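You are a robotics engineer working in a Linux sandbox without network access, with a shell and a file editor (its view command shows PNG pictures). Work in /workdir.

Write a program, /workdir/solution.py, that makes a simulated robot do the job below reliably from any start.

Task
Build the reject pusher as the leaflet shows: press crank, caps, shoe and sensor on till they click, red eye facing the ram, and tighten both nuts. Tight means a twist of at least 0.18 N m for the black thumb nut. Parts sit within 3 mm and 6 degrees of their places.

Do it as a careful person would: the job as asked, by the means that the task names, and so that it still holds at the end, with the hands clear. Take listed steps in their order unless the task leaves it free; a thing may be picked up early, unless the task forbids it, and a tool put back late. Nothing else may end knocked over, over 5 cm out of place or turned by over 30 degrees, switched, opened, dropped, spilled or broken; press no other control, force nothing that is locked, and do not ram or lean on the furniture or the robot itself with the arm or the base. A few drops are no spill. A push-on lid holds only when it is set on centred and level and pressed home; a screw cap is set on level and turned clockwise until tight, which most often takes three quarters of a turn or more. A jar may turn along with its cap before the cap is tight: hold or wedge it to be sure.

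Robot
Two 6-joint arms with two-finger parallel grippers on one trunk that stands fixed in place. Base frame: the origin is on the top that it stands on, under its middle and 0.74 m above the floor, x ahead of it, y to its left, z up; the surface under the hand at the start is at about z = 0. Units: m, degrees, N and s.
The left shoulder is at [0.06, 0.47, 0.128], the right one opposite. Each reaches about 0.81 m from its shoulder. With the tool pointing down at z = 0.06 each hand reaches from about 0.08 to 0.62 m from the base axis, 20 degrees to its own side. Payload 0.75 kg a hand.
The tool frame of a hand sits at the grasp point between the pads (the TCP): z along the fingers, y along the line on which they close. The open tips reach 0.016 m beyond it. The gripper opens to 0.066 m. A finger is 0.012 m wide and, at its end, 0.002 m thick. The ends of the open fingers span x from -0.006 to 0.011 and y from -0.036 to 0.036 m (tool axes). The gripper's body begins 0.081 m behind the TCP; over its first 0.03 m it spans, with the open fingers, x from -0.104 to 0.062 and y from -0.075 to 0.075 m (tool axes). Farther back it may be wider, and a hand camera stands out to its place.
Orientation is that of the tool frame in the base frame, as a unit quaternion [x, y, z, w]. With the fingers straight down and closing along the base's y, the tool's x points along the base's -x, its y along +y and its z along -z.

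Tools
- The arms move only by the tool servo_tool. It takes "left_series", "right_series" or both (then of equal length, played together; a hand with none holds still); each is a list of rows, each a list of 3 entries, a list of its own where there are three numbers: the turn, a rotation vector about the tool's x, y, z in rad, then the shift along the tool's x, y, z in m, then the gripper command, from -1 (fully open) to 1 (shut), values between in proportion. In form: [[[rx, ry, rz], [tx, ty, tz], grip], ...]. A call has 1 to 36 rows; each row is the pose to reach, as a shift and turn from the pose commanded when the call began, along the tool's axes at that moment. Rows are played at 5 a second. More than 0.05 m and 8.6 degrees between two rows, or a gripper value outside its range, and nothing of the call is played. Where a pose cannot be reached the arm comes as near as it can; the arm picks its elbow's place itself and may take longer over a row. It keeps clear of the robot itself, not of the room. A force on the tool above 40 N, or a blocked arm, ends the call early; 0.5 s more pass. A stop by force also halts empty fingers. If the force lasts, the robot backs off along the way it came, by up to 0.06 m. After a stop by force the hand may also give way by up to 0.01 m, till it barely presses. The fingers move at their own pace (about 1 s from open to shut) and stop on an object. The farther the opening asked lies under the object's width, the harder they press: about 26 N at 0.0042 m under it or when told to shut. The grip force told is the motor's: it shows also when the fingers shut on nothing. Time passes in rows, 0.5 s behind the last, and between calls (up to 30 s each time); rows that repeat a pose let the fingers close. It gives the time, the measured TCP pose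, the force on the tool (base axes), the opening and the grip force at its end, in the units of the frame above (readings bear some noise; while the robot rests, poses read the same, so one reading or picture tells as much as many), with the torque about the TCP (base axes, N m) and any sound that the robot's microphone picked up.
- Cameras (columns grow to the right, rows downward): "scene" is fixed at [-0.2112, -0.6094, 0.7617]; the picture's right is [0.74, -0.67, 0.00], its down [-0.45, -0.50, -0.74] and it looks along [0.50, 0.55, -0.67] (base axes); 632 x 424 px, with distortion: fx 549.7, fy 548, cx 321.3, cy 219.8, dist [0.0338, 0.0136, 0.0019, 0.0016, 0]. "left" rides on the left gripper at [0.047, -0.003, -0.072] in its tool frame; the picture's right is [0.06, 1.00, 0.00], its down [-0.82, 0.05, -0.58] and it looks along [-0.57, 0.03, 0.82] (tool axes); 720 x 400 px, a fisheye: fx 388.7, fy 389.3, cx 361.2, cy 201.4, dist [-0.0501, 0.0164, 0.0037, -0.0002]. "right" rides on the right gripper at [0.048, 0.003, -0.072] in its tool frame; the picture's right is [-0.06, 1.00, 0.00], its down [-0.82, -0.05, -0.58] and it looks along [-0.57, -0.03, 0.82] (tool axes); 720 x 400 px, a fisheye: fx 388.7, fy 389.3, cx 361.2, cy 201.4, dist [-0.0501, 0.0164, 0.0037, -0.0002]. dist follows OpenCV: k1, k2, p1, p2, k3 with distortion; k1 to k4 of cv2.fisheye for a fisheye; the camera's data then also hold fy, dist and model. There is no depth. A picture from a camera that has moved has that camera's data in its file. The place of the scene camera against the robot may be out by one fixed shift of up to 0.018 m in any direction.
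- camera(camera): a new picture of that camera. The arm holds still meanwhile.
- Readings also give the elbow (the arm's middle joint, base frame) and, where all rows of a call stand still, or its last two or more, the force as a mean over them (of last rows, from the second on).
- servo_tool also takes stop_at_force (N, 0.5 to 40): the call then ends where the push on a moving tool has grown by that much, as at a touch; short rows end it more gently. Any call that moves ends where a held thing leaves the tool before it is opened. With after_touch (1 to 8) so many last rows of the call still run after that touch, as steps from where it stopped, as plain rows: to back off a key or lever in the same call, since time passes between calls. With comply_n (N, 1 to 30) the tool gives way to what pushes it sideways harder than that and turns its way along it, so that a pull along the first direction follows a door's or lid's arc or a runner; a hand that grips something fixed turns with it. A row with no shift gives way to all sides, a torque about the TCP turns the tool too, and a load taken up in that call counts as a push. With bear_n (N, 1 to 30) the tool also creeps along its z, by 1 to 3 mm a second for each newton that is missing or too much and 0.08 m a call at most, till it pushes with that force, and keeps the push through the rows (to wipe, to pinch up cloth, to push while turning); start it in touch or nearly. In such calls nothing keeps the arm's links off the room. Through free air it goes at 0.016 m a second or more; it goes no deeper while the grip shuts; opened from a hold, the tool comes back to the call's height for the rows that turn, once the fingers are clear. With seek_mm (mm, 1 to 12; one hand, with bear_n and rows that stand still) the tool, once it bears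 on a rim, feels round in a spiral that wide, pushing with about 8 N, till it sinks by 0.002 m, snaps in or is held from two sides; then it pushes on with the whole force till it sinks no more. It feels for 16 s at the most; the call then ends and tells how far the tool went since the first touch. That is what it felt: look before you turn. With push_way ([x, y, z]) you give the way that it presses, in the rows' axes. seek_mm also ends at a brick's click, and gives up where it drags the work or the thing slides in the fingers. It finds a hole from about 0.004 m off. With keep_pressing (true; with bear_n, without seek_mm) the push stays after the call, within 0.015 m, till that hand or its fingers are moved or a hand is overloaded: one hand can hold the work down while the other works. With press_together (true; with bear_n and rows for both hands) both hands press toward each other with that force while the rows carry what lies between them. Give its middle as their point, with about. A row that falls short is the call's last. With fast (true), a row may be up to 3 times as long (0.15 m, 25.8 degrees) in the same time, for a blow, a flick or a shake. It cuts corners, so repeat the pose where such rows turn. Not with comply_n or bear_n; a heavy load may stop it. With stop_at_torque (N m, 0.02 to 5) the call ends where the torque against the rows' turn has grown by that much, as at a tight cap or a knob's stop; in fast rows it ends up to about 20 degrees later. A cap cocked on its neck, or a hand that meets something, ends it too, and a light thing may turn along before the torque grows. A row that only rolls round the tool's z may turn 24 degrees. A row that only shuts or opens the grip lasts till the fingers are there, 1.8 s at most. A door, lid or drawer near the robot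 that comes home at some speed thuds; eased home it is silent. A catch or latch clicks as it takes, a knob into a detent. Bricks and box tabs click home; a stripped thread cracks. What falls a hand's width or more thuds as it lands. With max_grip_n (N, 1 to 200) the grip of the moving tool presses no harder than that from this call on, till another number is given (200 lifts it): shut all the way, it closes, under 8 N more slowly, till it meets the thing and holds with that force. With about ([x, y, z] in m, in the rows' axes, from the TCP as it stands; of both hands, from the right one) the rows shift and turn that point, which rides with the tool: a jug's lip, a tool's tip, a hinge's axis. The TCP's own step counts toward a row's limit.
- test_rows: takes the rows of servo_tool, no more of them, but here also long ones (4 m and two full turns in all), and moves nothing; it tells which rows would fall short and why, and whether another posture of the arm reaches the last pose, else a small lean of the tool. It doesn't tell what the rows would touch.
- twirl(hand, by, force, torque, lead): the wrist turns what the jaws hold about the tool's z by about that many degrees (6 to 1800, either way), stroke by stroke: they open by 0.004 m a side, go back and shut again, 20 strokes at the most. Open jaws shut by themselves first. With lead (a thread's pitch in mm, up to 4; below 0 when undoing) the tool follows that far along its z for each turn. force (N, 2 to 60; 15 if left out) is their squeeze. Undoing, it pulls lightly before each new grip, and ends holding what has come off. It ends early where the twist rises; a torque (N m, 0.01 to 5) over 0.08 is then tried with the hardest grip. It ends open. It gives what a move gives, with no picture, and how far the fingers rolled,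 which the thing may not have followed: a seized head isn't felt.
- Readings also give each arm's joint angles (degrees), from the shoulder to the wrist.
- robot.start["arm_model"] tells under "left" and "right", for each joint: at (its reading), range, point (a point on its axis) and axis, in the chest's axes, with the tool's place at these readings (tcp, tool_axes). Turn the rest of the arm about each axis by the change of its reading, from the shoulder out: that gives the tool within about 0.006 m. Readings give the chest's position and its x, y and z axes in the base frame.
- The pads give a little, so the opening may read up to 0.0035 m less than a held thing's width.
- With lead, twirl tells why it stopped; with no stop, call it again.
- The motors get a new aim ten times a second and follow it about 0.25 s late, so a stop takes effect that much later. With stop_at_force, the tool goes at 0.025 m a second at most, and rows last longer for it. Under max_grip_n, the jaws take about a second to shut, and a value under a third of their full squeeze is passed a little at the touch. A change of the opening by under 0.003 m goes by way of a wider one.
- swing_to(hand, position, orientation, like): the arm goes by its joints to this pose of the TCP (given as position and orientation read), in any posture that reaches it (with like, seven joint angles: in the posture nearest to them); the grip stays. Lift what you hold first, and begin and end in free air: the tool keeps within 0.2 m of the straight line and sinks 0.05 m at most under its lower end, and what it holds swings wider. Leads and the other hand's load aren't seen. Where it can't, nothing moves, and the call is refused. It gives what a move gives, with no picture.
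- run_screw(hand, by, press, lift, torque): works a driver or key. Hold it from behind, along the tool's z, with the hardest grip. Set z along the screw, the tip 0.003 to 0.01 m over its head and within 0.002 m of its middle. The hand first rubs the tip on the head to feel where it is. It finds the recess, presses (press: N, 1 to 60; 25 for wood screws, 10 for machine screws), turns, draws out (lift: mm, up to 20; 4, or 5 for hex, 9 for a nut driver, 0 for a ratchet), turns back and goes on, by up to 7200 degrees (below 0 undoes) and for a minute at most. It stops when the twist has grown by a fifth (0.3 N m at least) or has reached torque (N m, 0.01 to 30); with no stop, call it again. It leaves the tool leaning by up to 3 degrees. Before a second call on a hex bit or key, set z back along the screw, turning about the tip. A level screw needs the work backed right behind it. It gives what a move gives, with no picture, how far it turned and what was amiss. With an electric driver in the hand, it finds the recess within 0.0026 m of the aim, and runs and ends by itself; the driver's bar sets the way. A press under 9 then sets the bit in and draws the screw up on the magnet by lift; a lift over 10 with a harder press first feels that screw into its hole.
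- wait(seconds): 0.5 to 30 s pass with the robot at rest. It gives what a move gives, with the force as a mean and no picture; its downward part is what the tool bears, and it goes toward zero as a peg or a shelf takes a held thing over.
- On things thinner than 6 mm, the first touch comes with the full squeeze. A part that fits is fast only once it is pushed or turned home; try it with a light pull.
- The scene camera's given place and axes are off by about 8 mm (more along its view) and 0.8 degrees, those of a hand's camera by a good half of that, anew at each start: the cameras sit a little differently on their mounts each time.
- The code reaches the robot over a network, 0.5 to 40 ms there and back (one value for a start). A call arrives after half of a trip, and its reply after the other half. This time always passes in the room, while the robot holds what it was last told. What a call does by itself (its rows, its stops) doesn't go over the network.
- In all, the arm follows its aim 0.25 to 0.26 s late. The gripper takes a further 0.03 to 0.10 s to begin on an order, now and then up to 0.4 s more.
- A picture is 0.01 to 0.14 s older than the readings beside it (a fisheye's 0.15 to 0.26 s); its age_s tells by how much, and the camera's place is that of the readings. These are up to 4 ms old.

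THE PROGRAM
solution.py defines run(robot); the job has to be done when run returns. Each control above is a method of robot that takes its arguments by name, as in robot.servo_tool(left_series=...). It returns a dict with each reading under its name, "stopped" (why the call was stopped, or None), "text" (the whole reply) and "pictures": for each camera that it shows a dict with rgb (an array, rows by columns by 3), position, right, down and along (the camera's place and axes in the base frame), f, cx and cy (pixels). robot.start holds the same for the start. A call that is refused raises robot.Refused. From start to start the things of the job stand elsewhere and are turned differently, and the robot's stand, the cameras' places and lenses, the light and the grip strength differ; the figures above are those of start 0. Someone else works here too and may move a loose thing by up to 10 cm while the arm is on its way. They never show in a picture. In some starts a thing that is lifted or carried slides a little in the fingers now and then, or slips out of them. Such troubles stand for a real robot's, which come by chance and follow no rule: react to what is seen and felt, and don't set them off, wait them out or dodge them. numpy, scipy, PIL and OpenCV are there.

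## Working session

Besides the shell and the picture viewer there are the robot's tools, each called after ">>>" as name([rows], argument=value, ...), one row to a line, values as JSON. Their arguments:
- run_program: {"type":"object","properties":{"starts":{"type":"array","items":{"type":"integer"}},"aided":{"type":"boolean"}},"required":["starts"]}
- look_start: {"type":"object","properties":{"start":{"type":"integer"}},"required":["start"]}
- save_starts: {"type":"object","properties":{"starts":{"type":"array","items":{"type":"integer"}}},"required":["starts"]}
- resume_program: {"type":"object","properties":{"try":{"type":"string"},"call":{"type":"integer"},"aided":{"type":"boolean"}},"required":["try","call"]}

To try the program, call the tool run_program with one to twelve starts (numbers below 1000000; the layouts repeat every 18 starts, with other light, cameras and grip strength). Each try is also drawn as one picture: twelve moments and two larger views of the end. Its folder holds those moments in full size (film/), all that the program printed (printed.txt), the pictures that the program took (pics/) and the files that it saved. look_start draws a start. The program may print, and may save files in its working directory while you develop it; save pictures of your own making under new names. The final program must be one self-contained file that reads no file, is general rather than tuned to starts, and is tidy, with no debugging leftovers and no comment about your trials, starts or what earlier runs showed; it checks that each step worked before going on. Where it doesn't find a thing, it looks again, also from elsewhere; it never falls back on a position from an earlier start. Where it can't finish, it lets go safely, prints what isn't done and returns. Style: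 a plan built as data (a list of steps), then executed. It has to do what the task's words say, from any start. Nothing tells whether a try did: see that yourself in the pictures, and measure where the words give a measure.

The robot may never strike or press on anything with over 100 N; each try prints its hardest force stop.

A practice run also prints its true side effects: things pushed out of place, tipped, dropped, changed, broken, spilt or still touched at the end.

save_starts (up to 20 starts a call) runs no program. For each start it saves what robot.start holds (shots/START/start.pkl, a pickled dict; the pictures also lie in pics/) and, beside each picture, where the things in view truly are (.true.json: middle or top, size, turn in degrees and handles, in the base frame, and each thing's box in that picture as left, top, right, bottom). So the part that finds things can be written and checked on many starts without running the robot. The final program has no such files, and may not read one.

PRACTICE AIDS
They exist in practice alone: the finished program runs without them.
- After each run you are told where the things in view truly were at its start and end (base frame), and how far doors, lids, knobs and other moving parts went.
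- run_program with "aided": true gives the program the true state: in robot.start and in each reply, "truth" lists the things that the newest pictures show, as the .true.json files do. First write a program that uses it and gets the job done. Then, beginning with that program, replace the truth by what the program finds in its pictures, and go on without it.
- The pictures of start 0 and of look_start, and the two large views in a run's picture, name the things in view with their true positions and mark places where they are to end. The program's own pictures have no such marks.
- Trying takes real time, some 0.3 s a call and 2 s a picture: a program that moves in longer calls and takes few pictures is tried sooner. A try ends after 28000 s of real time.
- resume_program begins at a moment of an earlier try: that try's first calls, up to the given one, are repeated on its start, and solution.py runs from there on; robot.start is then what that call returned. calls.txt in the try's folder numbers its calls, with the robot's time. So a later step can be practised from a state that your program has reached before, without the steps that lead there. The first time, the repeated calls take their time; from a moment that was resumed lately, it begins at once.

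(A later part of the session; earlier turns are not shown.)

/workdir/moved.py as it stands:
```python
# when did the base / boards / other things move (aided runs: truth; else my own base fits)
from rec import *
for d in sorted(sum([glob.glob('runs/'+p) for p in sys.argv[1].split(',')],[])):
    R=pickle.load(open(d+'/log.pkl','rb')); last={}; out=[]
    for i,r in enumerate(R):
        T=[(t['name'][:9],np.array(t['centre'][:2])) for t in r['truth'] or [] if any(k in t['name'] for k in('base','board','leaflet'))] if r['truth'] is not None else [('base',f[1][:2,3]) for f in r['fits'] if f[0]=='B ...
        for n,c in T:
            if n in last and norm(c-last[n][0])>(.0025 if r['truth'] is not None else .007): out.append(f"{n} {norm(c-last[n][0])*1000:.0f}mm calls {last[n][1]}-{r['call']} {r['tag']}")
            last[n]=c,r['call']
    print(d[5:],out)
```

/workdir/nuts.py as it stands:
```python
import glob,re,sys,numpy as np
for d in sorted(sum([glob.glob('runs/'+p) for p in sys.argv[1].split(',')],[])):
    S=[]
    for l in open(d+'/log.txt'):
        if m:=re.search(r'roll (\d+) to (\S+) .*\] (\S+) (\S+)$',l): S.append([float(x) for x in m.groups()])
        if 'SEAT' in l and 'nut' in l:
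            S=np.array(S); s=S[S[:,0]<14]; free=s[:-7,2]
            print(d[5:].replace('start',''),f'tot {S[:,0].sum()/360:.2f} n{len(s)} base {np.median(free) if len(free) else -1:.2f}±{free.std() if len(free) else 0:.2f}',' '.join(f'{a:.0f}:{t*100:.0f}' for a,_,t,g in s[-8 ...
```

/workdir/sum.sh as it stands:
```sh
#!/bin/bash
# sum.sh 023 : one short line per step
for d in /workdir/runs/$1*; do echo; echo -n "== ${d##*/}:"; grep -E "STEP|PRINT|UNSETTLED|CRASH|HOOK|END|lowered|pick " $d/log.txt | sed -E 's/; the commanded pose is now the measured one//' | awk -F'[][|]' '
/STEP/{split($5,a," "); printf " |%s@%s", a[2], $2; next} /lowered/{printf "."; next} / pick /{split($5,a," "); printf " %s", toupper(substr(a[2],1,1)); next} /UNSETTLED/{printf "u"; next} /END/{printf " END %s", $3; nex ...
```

>>> run_program(starts=[36,40,41,42,44,45,46,47,51,52])

```text
start 36: the program ran to its end; ended at 1369 s after 841 calls; force stops 0; side effects: none; picture: runs/025_start36/film.png
truly, at the start (base frame, m): pusher base with its motor middle [0.269, 0.033, 0.034], turned -88.0 degrees; green ram middle [0.109, 0.065, 0.018], turned 118.0 degrees; purple link middle [0.304, 0.274, 0.019], turned -90.0 degrees; white bridge middle [0.117, -0.091, 0.005], turned -14.0 degrees; pink crank disc middle [0.116, 0.207, 0.014], turned -122.0 degrees; yellow pin cap middle [0.163, -0.266, 0.007], turned -100.0 degrees; yellow pin cap middle [0.182, -0.311, 0.015], turned -156.0 degrees; black thumb nut middle [0.44, -0.315, 0.008], turned 43.0 degrees; black thumb nut middle [0.333, -0.421, 0.008], turned -17.0 degrees; pink pusher shoe middle [0.355, -0.284, 0.017], turned 80.0 degrees; blue sensor middle [0.461, 0.298, 0.016], turned 47.0 degrees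; right parts board of the reject pusher middle [0.263, -0.246, 0.004], turned -90.0 degrees; leaflet middle [0.528, -0.041, 0.133], turned -82.0 degrees; left parts board of the reject pusher middle [0.264, 0.322, 0.008], turned -90.0 degrees
truly, at the end (base frame, m): pusher base with its motor middle [0.267, 0.032, 0.034], turned -88.0 degrees; green ram middle [0.269, -0.025, 0.046], turned -88.0 degrees; purple link middle [0.275, 0.069, 0.052], turned -101.0 degrees; white bridge middle [0.269, -0.031, 0.053], turned -88.0 degrees; pink crank disc middle [0.265, 0.107, 0.05], turned -88.0 degrees; yellow pin cap middle [0.283, 0.108, 0.063], turned -177.0 degrees; yellow pin cap middle [0.268, 0.03, 0.063], turned -5.0 degrees; black thumb nut middle [0.3, -0.029, 0.066], turned 113.0 degrees; black thumb nut middle [0.238, -0.031, 0.066], turned -7.0 degrees; pink pusher shoe middle [0.271, -0.086, 0.058], turned -88.0 degrees; blue sensor middle [0.308, 0.053, 0.034], turned -88.0 degrees; left parts board of the reject pusher middle [0.264, 0.322, 0.008], turned -90.0 degrees; right parts board of the reject pusher middle [0.263, -0.246, 0.004], turned -90.0 degrees; leaflet middle [0.528, -0.041, 0.133], turned -82.0 degrees

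start 40: the program ran to its end; ended at 1527 s after 816 calls; force stops 0; side effects: none; picture: runs/025_start40/film.png
truly, at the start (base frame, m): pusher base with its motor middle [0.232, -0.021, 0.034], turned -94.0 degrees; green ram middle [0.372, 0.266, 0.018], turned -43.0 degrees; purple link middle [0.253, 0.216, 0.019], turned -90.0 degrees; white bridge middle [0.149, -0.229, 0.013], turned -152.0 degrees; pink crank disc middle [0.257, 0.434, 0.014], turned -107.0 degrees; yellow pin cap middle [0.286, -0.459, 0.007], turned -33.0 degrees; yellow pin cap middle [0.024, -0.216, 0.007], turned 120.0 degrees; black thumb nut middle [0.106, -0.001, 0.008], turned -118.0 degrees; black thumb nut middle [0.387, -0.389, 0.008], turned -100.0 degrees; pink pusher shoe middle [-0.006, -0.149, 0.01], turned -178.0 degrees; blue sensor middle [0.196, 0.293, 0.024], turned 94.0 degrees; leaflet middle [0.474, -0.087, 0.133], turned -108.0 degrees; left parts board of the reject pusher middle [0.213, 0.264, 0.008], turned -90.0 degrees; right parts board of the reject pusher middle [0.207, -0.288, 0.004], turned -89.0 degrees
truly, at the end (base frame, m): pusher base with its motor middle [0.232, -0.021, 0.034], turned -94.0 degrees; green ram middle [0.228, -0.079, 0.046], turned -94.0 degrees; purple link middle [0.244, 0.014, 0.052], turned -107.0 degrees; white bridge middle [0.229, -0.083, 0.053], turned 86.0 degrees; pink crank disc middle [0.237, 0.054, 0.05], turned -94.0 degrees; yellow pin cap middle [0.232, -0.024, 0.063], turned 40.0 degrees; yellow pin cap middle [0.255, 0.052, 0.063], turned -115.0 degrees; black thumb nut middle [0.259, -0.085, 0.066], turned -59.0 degrees; black thumb nut middle [0.197, -0.081, 0.066], turned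 -102.0 degrees; pink pusher shoe middle [0.223, -0.14, 0.058], turned -94.0 degrees; blue sensor middle [0.274, -0.004, 0.034], turned -94.0 degrees; right parts board of the reject pusher middle [0.207, -0.288, 0.004], turned -89.0 degrees; left parts board of the reject pusher middle [0.213, 0.264, 0.008], turned -90.0 degrees; leaflet middle [0.474, -0.087, 0.133], turned -108.0 degrees

start 41: the program ran to its end; ended at 2148 s after 1233 calls; force stops 0; side effects: none; picture: runs/025_start41/film.png
truly, at the start (base frame, m): pusher base with its motor middle [0.281, 0.029, 0.034], turned -82.0 degrees; green ram middle [0.313, 0.431, 0.025], turned 64.0 degrees; purple link middle [0.309, 0.269, 0.019], turned -93.0 degrees; white bridge middle [0.126, -0.112, 0.005], turned 26.0 degrees; pink crank disc middle [0.071, 0.308, 0.014], turned -77.0 degrees; yellow pin cap middle [0.401, -0.145, 0.009], turned 161.0 degrees; yellow pin cap middle [0.362, -0.329, 0.007], turned -167.0 degrees; black thumb nut middle [0.468, -0.236, 0.008], turned -42.0 degrees; black thumb nut middle [0.053, -0.206, 0.008], turned -74.0 degrees; pink pusher shoe middle [0.215, -0.208, 0.018], turned -166.0 degrees; blue sensor middle [0.143, 0.145, 0.016], turned 1.0 degrees; leaflet middle [0.522, 0.044, 0.133], turned -90.0 degrees; left parts board of the reject pusher middle [0.272, 0.32, 0.008], turned -93.0 degrees; right parts board of the reject pusher middle [0.263, -0.246, 0.004], turned -90.0 degrees
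truly, at the end (base frame, m): pusher base with its motor middle [0.281, 0.029, 0.034], turned -82.0 degrees; green ram middle [0.289, -0.028, 0.046], turned -82.0 degrees; purple link middle [0.309, 0.269, 0.019], turned -93.0 degrees; white bridge middle [0.291, -0.032, 0.054], turned -82.0 degrees; pink crank disc middle [0.271, 0.103, 0.05], turned -83.0 degrees; yellow pin cap middle [0.401, -0.145, 0.009], turned 161.0 degrees; yellow pin cap middle [0.362, -0.329, 0.007], turned -167.0 degrees; black thumb nut middle [0.461, -0.23, 0.008], turned 151.0 degrees; black thumb nut middle [0.053, -0.206, 0.008], turned -74.0 degrees; pink pusher shoe middle [0.215, -0.208, 0.018], turned -166.0 degrees; blue sensor middle [0.319, 0.054, 0.034], turned -82.0 degrees; left parts board of the reject pusher middle [0.272, 0.32, 0.008], turned -93.0 degrees; right parts board of the reject pusher middle [0.263, -0.246, 0.004], turned -90.0 degrees; leaflet middle [0.522, 0.044, 0.133], turned -90.0 degrees

start 42: the program ran to its end; ended at 1757 s after 1039 calls; force stops 0; side effects: none; picture: runs/025_start42/film.png
truly, at the start (base frame, m): pusher base with its motor middle [0.303, 0.038, 0.034], turned -91.0 degrees; green ram middle [0.375, 0.4, 0.023], turned -119.0 degrees; purple link middle [0.303, 0.266, 0.019], turned -90.0 degrees; white bridge middle [0.294, -0.205, 0.013], turned -8.0 degrees; pink crank disc middle [0.264, 0.465, 0.014], turned -116.0 degrees; yellow pin cap middle [0.326, -0.329, 0.015], turned 179.0 degrees; yellow pin cap middle [0.22, -0.401, 0.007], turned -20.0 degrees; black thumb nut middle [0.259, -0.34, 0.016], turned -149.0 degrees; black thumb nut middle [0.17, -0.011, 0.008], turned 53.0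 degrees; pink pusher shoe middle [0.393, -0.236, 0.01], turned 144.0 degrees; blue sensor middle [0.379, 0.223, 0.01], turned -12.0 degrees; leaflet middle [0.55, 0.038, 0.133], turned -80.0 degrees; left parts board of the reject pusher middle [0.263, 0.314, 0.008], turned -90.0 degrees; right parts board of the reject pusher middle [0.248, -0.24, 0.004], turned -82.0 degrees
truly, at the end (base frame, m): pusher base with its motor middle [0.302, 0.038, 0.034], turned -91.0 degrees; green ram middle [0.301, -0.019, 0.046], turned -91.0 degrees; purple link middle [0.312, 0.074, 0.052], turned -103.0 degrees; white bridge middle [0.301, -0.024, 0.053], turned -91.0 degrees; pink crank disc middle [0.303, 0.113, 0.05], turned -91.0 degrees; yellow pin cap middle [0.321, 0.112, 0.063], turned 64.0 degrees; yellow pin cap middle [0.302, 0.036, 0.063], turned -101.0 degrees; black thumb nut middle [0.27, -0.024, 0.066], turned -131.0 degrees; black thumb nut middle [0.332, -0.025, 0.066], turned 61.0 degrees; pink pusher shoe middle [0.3, -0.08, 0.058], turned -91.0 degrees; blue sensor middle [0.343, 0.057, 0.034], turned -91.0 degrees; left parts board of the reject pusher middle [0.263, 0.314, 0.008], turned -90.0 degrees; right parts board of the reject pusher middle [0.249, -0.241, 0.004], turned -82.0 degrees; leaflet middle [0.55, 0.038, 0.133], turned -80.0 degrees

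start 44: the program ran to its end; ended at 1310 s after 719 calls; force stops 0; side effects: none; picture: runs/025_start44/film.png
truly, at the start (base frame, m): pusher base with its motor middle [0.263, -0.016, 0.034], turned -90.0 degrees; green ram middle [0.161, 0.203, 0.018], turned -90.0 degrees; purple link middle [0.303, 0.216, 0.019], turned -90.0 degrees; white bridge middle [0.415, -0.321, 0.005], turned -36.0 degrees; pink crank disc middle [0.356, 0.39, 0.019], turned -169.0 degrees; yellow pin cap middle [0.277, -0.316, 0.015], turned -59.0 degrees; yellow pin cap middle [0.179, -0.256, 0.015], turned 156.0 degrees; black thumb nut middle [0.359, -0.158, 0.008], turned -72.0 degrees; black thumb nut middle [0.227, -0.196, 0.016], turned 133.0 degrees; pink pusher shoe middle [0.231, -0.264, 0.018], turned 89.0 degrees; blue sensor middle [0.21, 0.285, 0.024], turned -166.0 degrees; leaflet middle [0.517, -0.012, 0.133], turned -91.0 degrees; left parts board of the reject pusher middle [0.263, 0.264, 0.008], turned -90.0 degrees; right parts board of the reject pusher middle [0.263, -0.296, 0.004], turned -90.0 degrees
truly, at the end (base frame, m): pusher base with its motor middle [0.263, -0.016, 0.034], turned -90.0 degrees; green ram middle [0.262, -0.074, 0.046], turned -90.0 degrees; purple link middle [0.271, 0.019, 0.052], turned -103.0 degrees; white bridge middle [0.263, -0.078, 0.053], turned 90.0 degrees; pink crank disc middle [0.263, 0.059, 0.05], turned -90.0 degrees; yellow pin cap middle [0.262, -0.019, 0.063], turned -9.0 degrees; yellow pin cap middle [0.281, 0.058, 0.063], turned 58.0 degrees; black thumb nut middle [0.294, -0.078, 0.066], turned -26.0 degrees; black thumb nut middle [0.232, -0.078, 0.066], turned 99.0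 degrees; pink pusher shoe middle [0.262, -0.135, 0.058], turned -90.0 degrees; blue sensor middle [0.304, 0.004, 0.034], turned -90.0 degrees; right parts board of the reject pusher middle [0.263, -0.296, 0.004], turned -90.0 degrees; left parts board of the reject pusher middle [0.263, 0.264, 0.008], turned -90.0 degrees; leaflet middle [0.517, -0.012, 0.133], turned -91.0 degrees

start 45: the program ran to its end; ended at 1589 s after 1053 calls; force stops 0; side effects: none; picture: runs/025_start45/film.png
truly, at the start (base frame, m): pusher base with its motor middle [0.236, 0.034, 0.034], turned 34.0 degrees; green ram middle [0.133, 0.303, 0.023], turned 160.0 degrees; purple link middle [0.303, 0.266, 0.019], turned -90.0 degrees; white bridge middle [0.171, -0.338, 0.012], turned 2.0 degrees; pink crank disc middle [0.436, 0.3, 0.014], turned -84.0 degrees; yellow pin cap middle [0.252, -0.348, 0.009], turned 171.0 degrees; yellow pin cap middle [0.298, -0.387, 0.007], turned -128.0 degrees; black thumb nut middle [0.437, -0.305, 0.008], turned -49.0 degrees; black thumb nut middle [0.224, -0.411, 0.008], turned 8.0 degrees; pink pusher shoe middle [0.141, -0.208, 0.014], turned 141.0 degrees; blue sensor middle [0.179, 0.392, 0.024], turned -113.0 degrees; leaflet middle [0.54, -0.043, 0.133], turned -79.0 degrees; right parts board of the reject pusher middle [0.25, -0.231, 0.004], turned -96.0 degrees; left parts board of the reject pusher middle [0.263, 0.314, 0.008], turned -90.0 degrees
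truly, at the end (base frame, m): pusher base with its motor middle [0.235, 0.035, 0.034], turned 34.0 degrees; green ram middle [0.283, 0.068, 0.046], turned 34.0 degrees; purple link middle [0.201, 0.022, 0.052], turned 21.0 degrees; white bridge middle [0.287, 0.071, 0.053], turned -146.0 degrees; pink crank disc middle [0.173, -0.007, 0.05], turned 34.0 degrees; yellow pin cap middle [0.238, 0.036, 0.063], turned 75.0 degrees; yellow pin cap middle [0.163, 0.008, 0.063], turned -105.0 degrees; black thumb nut middle [0.269, 0.096, 0.066], turned -96.0 degrees; black thumb nut middle [0.304, 0.045, 0.066], turned -178.0 degrees; pink pusher shoe middle [0.333, 0.102, 0.058], turned 34.0 degrees; blue sensor middle [0.196, 0.058, 0.034], turned 33.0 degrees; left parts board of the reject pusher middle [0.263, 0.314, 0.008], turned -90.0 degrees; right parts board of the reject pusher middle [0.25, -0.231, 0.004], turned -96.0 degrees; leaflet middle [0.54, -0.043, 0.133], turned -79.0 degrees

start 46: the program ran to its end; ended at 1189 s after 842 calls; force stops 0; side effects: none; picture: runs/025_start46/film.png
truly, at the start (base frame, m): pusher base with its motor middle [0.28, 0.031, 0.034], turned -98.0 degrees; green ram middle [0.229, 0.323, 0.026], turned 51.0 degrees; purple link middle [0.303, 0.266, 0.019], turned -90.0 degrees; white bridge middle [0.045, -0.184, 0.005], turned 145.0 degrees; pink crank disc middle [0.436, 0.371, 0.014], turned -28.0 degrees; yellow pin cap middle [0.097, -0.295, 0.007], turned -41.0 degrees; yellow pin cap middle [0.36, -0.188, 0.007], turned 162.0 degrees; black thumb nut middle [0.216, -0.328, 0.016], turned -13.0 degrees; black thumb nut middle [0.306, -0.333, 0.016], turned -58.0 degrees;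 pink pusher shoe middle [0.133, -0.141, 0.01], turned 161.0 degrees; blue sensor middle [0.083, 0.244, 0.016], turned -62.0 degrees; left parts board of the reject pusher middle [0.263, 0.314, 0.008], turned -90.0 degrees; leaflet middle [0.522, 0.053, 0.133], turned -97.0 degrees; right parts board of the reject pusher middle [0.263, -0.246, 0.004], turned -90.0 degrees
truly, at the end (base frame, m): pusher base with its motor middle [0.279, 0.028, 0.034], turned -99.0 degrees; green ram middle [0.27, -0.028, 0.046], turned -99.0 degrees; purple link middle [0.293, 0.063, 0.052], turned -112.0 degrees; white bridge middle [0.27, -0.034, 0.053], turned 81.0 degrees; pink crank disc middle [0.29, 0.102, 0.05], turned -99.0 degrees; yellow pin cap middle [0.279, 0.026, 0.063], turned -149.0 degrees; yellow pin cap middle [0.308, 0.099, 0.063], turned -162.0 degrees; black thumb nut middle [0.238, -0.028, 0.066], turned -47.0 degrees; black thumb nut middle [0.3, -0.038, 0.066], turned -19.0 degrees; pink pusher shoe middle [0.261, -0.089, 0.058], turned -99.0 degrees; blue sensor middle [0.322, 0.042, 0.034], turned -99.0 degrees; left parts board of the reject pusher middle [0.263, 0.314, 0.008], turned -90.0 degrees; right parts board of the reject pusher middle [0.265, -0.238, 0.004], turned -88.0 degrees; leaflet middle [0.522, 0.053, 0.133], turned -97.0 degrees

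start 47: the program ran to its end; ended at 1230 s after 725 calls; force stops 0; side effects: none; picture: runs/025_start47/film.png
truly, at the start (base frame, m): pusher base with its motor middle [0.268, 0.022, 0.034], turned -84.0 degrees; green ram middle [0.09, 0.216, 0.018], turned -117.0 degrees; purple link middle [0.303, 0.266, 0.019], turned -90.0 degrees; white bridge middle [0.228, -0.321, 0.013], turned 151.0 degrees; pink crank disc middle [0.453, 0.326, 0.014], turned -122.0 degrees; yellow pin cap middle [0.289, -0.419, 0.007], turned 46.0 degrees; yellow pin cap middle [0.139, -0.217, 0.007], turned -173.0 degrees; black thumb nut middle [0.253, -0.227, 0.016], turned -176.0 degrees; black thumb nut middle [0.116, -0.159, 0.008], turned 165.0 degrees; pink pusher shoe middle [0.053, -0.184, 0.01], turned -13.0 degrees; blue sensor middle [0.211, 0.431, 0.016], turned 84.0 degrees; leaflet middle [0.548, 0.035, 0.133], turned -98.0 degrees; left parts board of the reject pusher middle [0.263, 0.314, 0.008], turned -90.0 degrees; right parts board of the reject pusher middle [0.263, -0.246, 0.004], turned -90.0 degrees
truly, at the end (base frame, m): pusher base with its motor middle [0.266, 0.021, 0.034], turned -84.0 degrees; green ram middle [0.272, -0.036, 0.046], turned -84.0 degrees; purple link middle [0.271, 0.058, 0.052], turned -97.0 degrees; white bridge middle [0.273, -0.04, 0.053], turned 96.0 degrees; pink crank disc middle [0.259, 0.095, 0.05], turned -85.0 degrees; yellow pin cap middle [0.266, 0.019, 0.063], turned 108.0 degrees; yellow pin cap middle [0.277, 0.097, 0.063], turned -31.0 degrees; black thumb nut middle [0.304, -0.038, 0.066], turned -154.0 degrees; black thumb nut middle [0.242, -0.044, 0.066], turned 121.0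 degrees; pink pusher shoe middle [0.278, -0.096, 0.058], turned -84.0 degrees; blue sensor middle [0.305, 0.045, 0.034], turned -84.0 degrees; left parts board of the reject pusher middle [0.263, 0.314, 0.008], turned -90.0 degrees; right parts board of the reject pusher middle [0.263, -0.246, 0.004], turned -90.0 degrees; leaflet middle [0.548, 0.035, 0.133], turned -98.0 degrees

start 51: the program ran to its end; ended at 1506 s after 905 calls; force stops 0; side effects: none; picture: runs/025_start51/film.png
truly, at the start (base frame, m): pusher base with its motor middle [0.263, -0.016, 0.034], turned -90.0 degrees; green ram middle [0.164, 0.14, 0.016], turned -2.0 degrees; purple link middle [0.304, 0.225, 0.019], turned -90.0 degrees; white bridge middle [0.31, -0.213, 0.013], turned 71.0 degrees; pink crank disc middle [0.024, 0.192, 0.014], turned -140.0 degrees; yellow pin cap middle [0.404, -0.366, 0.007], turned -131.0 degrees; yellow pin cap middle [0.166, -0.235, 0.01], turned -86.0 degrees; black thumb nut middle [0.302, -0.467, 0.008], turned 98.0 degrees; black thumb nut middle [0.058, -0.263, 0.008], turned 46.0 degrees; pink pusher shoe middle [0.231, -0.443, 0.01], turned 122.0 degrees; blue sensor middle [0.07, 0.264, 0.016], turned 3.0 degrees; leaflet middle [0.524, -0.086, 0.133], turned -98.0 degrees; left parts board of the reject pusher middle [0.263, 0.272, 0.008], turned -90.0 degrees; right parts board of the reject pusher middle [0.257, -0.305, 0.004], turned -93.0 degrees
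truly, at the end (base frame, m): pusher base with its motor middle [0.262, -0.016, 0.034], turned -91.0 degrees; green ram middle [0.262, -0.073, 0.046], turned -90.0 degrees; purple link middle [0.271, 0.021, 0.052], turned -104.0 degrees; white bridge middle [0.261, -0.078, 0.053], turned 89.0 degrees; pink crank disc middle [0.262, 0.059, 0.05], turned -90.0 degrees; yellow pin cap middle [0.262, -0.018, 0.063], turned -75.0 degrees; yellow pin cap middle [0.28, 0.059, 0.063], turned -146.0 degrees; black thumb nut middle [0.23, -0.078, 0.066], turned 107.0 degrees; black thumb nut middle [0.292, -0.078, 0.066], turned 35.0 degrees; pink pusher shoe middle [0.261, -0.134, 0.058], turned -91.0 degrees; blue sensor middle [0.303, 0.004, 0.034], turned -91.0 degrees; right parts board of the reject pusher middle [0.257, -0.305, 0.004], turned -93.0 degrees; left parts board of the reject pusher middle [0.263, 0.272, 0.008], turned -90.0 degrees; leaflet middle [0.524, -0.086, 0.133], turned -98.0 degrees
truly, parts that move: spares box lid flap turns from 90 (shut) to 0 (open) degrees: -0 at the start, -0 to -0 on the way, -0 at the end

start 52: the program ran to its end; ended at 1574 s after 1173 calls; force stops 0; side effects: none; picture: runs/025_start52/film.png
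truly, at the start (base frame, m): pusher base with its motor middle [0.149, -0.014, 0.034], turned 79.0 degrees; green ram middle [0.034, 0.199, 0.018], turned 18.0 degrees; purple link middle [0.303, 0.216, 0.019], turned -90.0 degrees; white bridge middle [0.173, -0.227, 0.011], turned 180.0 degrees; pink crank disc middle [0.11, 0.333, 0.014], turned 95.0 degrees; yellow pin cap middle [0.368, -0.272, 0.007], turned 152.0 degrees; yellow pin cap middle [0.376, -0.16, 0.007], turned -66.0 degrees; black thumb nut middle [0.372, 0.021, 0.008], turned -118.0 degrees; black thumb nut middle [0.244, -0.459, 0.008], turned 82.0 degrees; pink pusher shoe middle [0.356, -0.364, 0.016], turned -78.0 degrees; blue sensor middle [0.219, 0.439, 0.016], turned 154.0 degrees; leaflet middle [0.507, -0.069, 0.133], turned -90.0 degrees; left parts board of the reject pusher middle [0.263, 0.264, 0.008], turned -90.0 degrees; right parts board of the reject pusher middle [0.263, -0.296, 0.004], turned -90.0 degrees
truly, at the end (base frame, m): pusher base with its motor middle [0.149, -0.014, 0.034], turned 79.0 degrees; green ram middle [0.161, 0.043, 0.046], turned 79.0 degrees; purple link middle [0.133, -0.047, 0.052], turned 66.0 degrees; white bridge middle [0.162, 0.048, 0.053], turned -101.0 degrees; pink crank disc middle [0.134, -0.087, 0.05], turned 78.0 degrees; yellow pin cap middle [0.368, -0.272, 0.007], turned 152.0 degrees; yellow pin cap middle [0.117, -0.083, 0.063], turned -138.0 degrees; black thumb nut middle [0.131, 0.053, 0.066], turned -177.0 degrees; black thumb nut middle [0.192, 0.041, 0.066], turned -123.0 degrees; pink pusher shoe middle [0.364, -0.359, 0.016], turned -83.0 degrees; blue sensor middle [0.105, -0.025, 0.034], turned 79.0 degrees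; right parts board of the reject pusher middle [0.271, -0.29, 0.004], turned -90.0 degrees; left parts board of the reject pusher middle [0.263, 0.264, 0.008], turned -90.0 degrees; leaflet middle [0.507, -0.069, 0.133], turned -90.0 degrees
```

```bash
cd /workdir; ./sum.sh 025; python moved.py '025*'; python nuts.py '025*'
```

```text
== 025_start36: |survey@0 |sensor@70 L. |crank@107 L. |ram@139 R. |bridge@194 R. |first@239 R... |second@388 R. |link@509 L. |crank@562 R. |ram@598 R.
      !![736 p141] PRINT ram cap: the right arm fell short . R.. |shoe@800 R. END 1369s
== 025_start40: |survey@0 |sensor@71 L. |crank@115 L
      !![155 p46] PRINT crank: it has moved 
      !![168 p49] PRINT crank: it is not where it was seen  L. |ram@278 L. |bridge@336 R. |first@380 R... |second@523 R. |link@641 L. |crank@693 R. |ram@737 R. |shoe@779 R. END 1527s
== 025_start41: |survey@0 |sensor@70 L. |crank@103 L. |ram@306 L. |bridge@362 R. |first@403 R. R. R. R. R. R.
      !![559 p109] PRINT first nut: it could not be set upright within reach  R. R. R. R. R. R.
      !![724 p145] PRINT first nut: it could not be set upright within reach  R. R. R. R. R. R.
      !![896 p181] PRINT first nut: it could not be set upright within reach  R. R. R. R. R. R.
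      !![1059 p217] PRINT first nut: it could not be set upright within reach  R. R. R. R. R. R.
      !![1227 p253] PRINT first nut: it could not be set upright within reach 
      !![1233 p253] PRINT Not done: first nut, second nut, link, crank cap, ram cap, shoe  END 2148s
== 025_start42: |survey@0 |sensor@70 L. L. L. |crank@158 L
      !![174 p58] PRINT crank: stopped in row 6 (left hand): the held thing left the tool  L. |ram@305 L. |bridge@357 R. |first@398 R. |second@517 R
      !![526 p143] PRINT second nut: it has moved 
      !![539 p146] PRINT second nut: it is not where it was seen  R. |link@725 L. |crank@773 R. |ram@814 R. |shoe@1003 R. END 1757s
== 025_start44: |survey@0 |sensor@71 L. |crank@116 L. |ram@156 L. R. |bridge@246 R. |first@284 R... |second@419 R. |link@539 L. |crank@593 R. |ram@635 R. |shoe@675 R. END 1310s
== 025_start45: |survey@0 |sensor@70 L......
      !![159 p44] PRINT sensor: it did not click . L. |crank@209 L. |ram@246 L. |bridge@327 R. |first@398 R. L. |second@546 R. L... |link@843 L. |crank@890 R
      !![910 p155] PRINT crank cap: the right arm fell short . R. |ram@962 R. |shoe@1009 R. END 1589s
== 025_start46: |survey@0 |sensor@70 L. |crank@104 L. |ram@142 L. |bridge@191 R. |first@231 R... |second@375 R. |link@493 L. |crank@540 R. |ram@578 R. |shoe@807 R. END 1190s
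== 025_start47: |survey@0 |sensor@70 L. |crank@138 L. |ram@174 L. |bridge@222 R. |first@268 R... |second@418 R. |link@548 L. |crank@598 R. |ram@640 R. |shoe@678 R.. END 1230s
== 025_start51: |survey@0 |sensor@71 L. |crank@123 L. |ram@167
      !![173 p55] PRINT ram: it is not where it was seen  L. R. |bridge@325 R. |first@365 R... |second@587 R. |link@711 L. |crank@765 R. |ram@811 R. |shoe@851 R. END 1506s
== 025_start52: |survey@0 |sensor@71 L. R. |crank@137 L. R. |ram@425 L. |bridge@479 R. |first@518 L. |second@668 R. L... |link@945 L. |crank@996 R. |ram@1029 Ru
      !![1050 p160] PRINT ram cap: the fingers did not get round it  Ru
      !![1077 p165] PRINT ram cap: the fingers did not get round it  Ru
      !![1105 p170] PRINT ram cap: the fingers did not get round it  Ru
      !![1136 p175] PRINT ram cap: the fingers did not get round it  Ru
      !![1167 p180] PRINT ram cap: the fingers did not get round it 
      !![1173 p180] PRINT Not done: ram cap, shoe  END 1574s
025_start36 []
025_start40 []
025_start41 []
025_start42 []
025_start44 []
025_start45 []
025_start46 []
025_start47 []
025_start51 []
025_start52 []
025_36 tot 6.20 n25 base 0.03±0.03 13:2 13:4 13:6 12:15 7:22 4:26 4:31 4:36 gap 22.9
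025_36 tot 6.17 n24 base 0.04±0.03 13:6 13:2 13:5 13:7 12:24 4:30 4:32 4:37 gap 22.9
025_40 tot 6.07 n21 base 0.04±0.03 13:10 11:4 13:11 11:9 12:18 7:23 4:32 4:36 gap 22.9
025_40 tot 6.20 n26 base 0.08±0.03 13:11 11:6 13:13 10:16 9:21 6:27 4:34 4:50 gap 22.9
025_42 tot 6.09 n23 base 0.04±0.04 11:9 11:4 13:15 8:18 6:20 6:27 4:34 4:39 gap 23.0
025_42 tot 6.14 n23 base 0.04±0.03 12:4 13:1 13:4 13:11 9:21 4:25 4:25 4:37 gap 23.0
025_44 tot 6.09 n23 base 0.04±0.03 12:12 9:9 11:20 5:22 4:27 4:26 4:30 4:30 gap 23.2
025_44 tot 6.14 n24 base 0.05±0.03 13:5 13:9 12:17 7:21 5:26 4:32 4:31 4:33 gap 23.2
025_45 tot 6.21 n26 base 0.09±0.04 13:6 13:14 11:8 13:17 9:23 6:27 4:39 4:42 gap 23.0
025_45 tot 6.17 n25 base 0.07±0.03 11:10 11:8 12:8 12:17 7:20 6:27 4:36 4:40 gap 23.0
025_46 tot 6.18 n25 base 0.07±0.03 13:7 13:7 13:8 13:15 9:23 4:26 4:35 4:36 gap 22.9
025_46 tot 6.17 n24 base 0.07±0.04 12:6 13:8 13:8 13:7 13:17 8:29 4:32 4:34 gap 22.9
025_47 tot 6.19 n26 base 0.07±0.03 13:8 12:6 13:16 8:23 4:24 4:32 4:34 4:35 gap 24.0
025_47 tot 6.21 n25 base 0.06±0.03 12:7 13:10 11:10 11:10 11:15 8:23 4:32 4:36 gap 23.6
025_51 tot 6.16 n24 base 0.04±0.03 13:4 13:6 13:12 10:15 8:26 4:27 4:32 4:35 gap 23.1
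025_51 tot 6.23 n27 base 0.05±0.03 13:5 13:8 12:22 4:25 4:30 4:23 4:34 4:39 gap 23.4
025_52 tot 6.15 n25 base 0.07±0.03 13:6 13:1 13:6 13:11 11:22 4:26 4:30 4:42 gap 23.2
025_52 tot 6.12 n24 base 0.10±0.04 12:5 13:6 13:19 8:22 6:25 4:31 4:39 4:43 gap 23.0
```

```bash
cd /workdir && ls && wc -l src/*.py && cat mk.sh sum.sh lg.sh
```

```text
__pycache__
base_poses.pkl
comp.py
dbg.py
dev.py
dev0.py
devlib.py
dims.py
drift.py
ed.py
exp1.py
exp2.py
exp3.py
exp4.py
exp5.py
exp6.py
held.py
idt.py
kin0.py
lg.sh
lib0.py
m_base.py
m_fing.py
m_kin.py
m_parts.py
m_parts2.py
mk.sh
mo.py
mont.py
moved.py
mv.py
nuts.py
pics
rank.py
rec.py
rel.py
runs
seat.py
shots
show_truth.py
sim.py
slidet.py
solution.py
src
src_v020
start0
stock.py
sum.sh
surv.py
t.py
t2.py
truthlib.py
v
   99 src/10_head.py
  130 src/20_shapes.py
   93 src/30_models.py
   84 src/35_parts.py
  270 src/40_view.py
  160 src/45_find.py
  251 src/50_arm.py
  214 src/60_plan.py
  196 src/70_bench.py
  238 src/80_work.py
  113 src/90_plan.py
 1848 total
#!/bin/bash
# mk.sh [state.pkl] : dev build
cd /workdir; cat src/*.py devlib.py > solution.py
[ -n "$1" ] && python -c "print('RESUME=%r'%open('$1','rb').read().hex())" >> solution.py
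[ -n "$EXTRA" ] && echo "$EXTRA" >> solution.py
python -m py_compile solution.py && date
#!/bin/bash
# sum.sh 023 : one short line per step
for d in /workdir/runs/$1*; do echo; echo -n "== ${d##*/}:"; grep -E "STEP|PRINT|UNSETTLED|CRASH|HOOK|END|lowered|pick " $d/log.txt | sed -E 's/; the commanded pose is now the measured one//' | awk -F'[][|]' '
/STEP/{split($5,a," "); printf " |%s@%s", a[2], $2; next} /lowered/{printf "."; next} / pick /{split($5,a," "); printf " %s", toupper(substr(a[2],1,1)); next} /UNSETTLED/{printf "u"; next} /END/{printf " END %s", $3; next} {printf "\n      !![%s %s]%s ", $2, $4, substr($5,1,120)}'; done; echo
#!/bin/bash
# lg.sh run from to [grep -v pattern]
awk -F'[][|]' -v a=$2 -v b=$3 '$2>=a && $2<=b' /workdir/runs/$1/log.txt | grep -v "head pan" | grep -vE "${4:-@@@}" | sed -E 's/ +/ /g; s/\|[0-9]+s//; s/\[ /[/g; s/; the commanded pose is now the measured one//' | cut -c1-170
```

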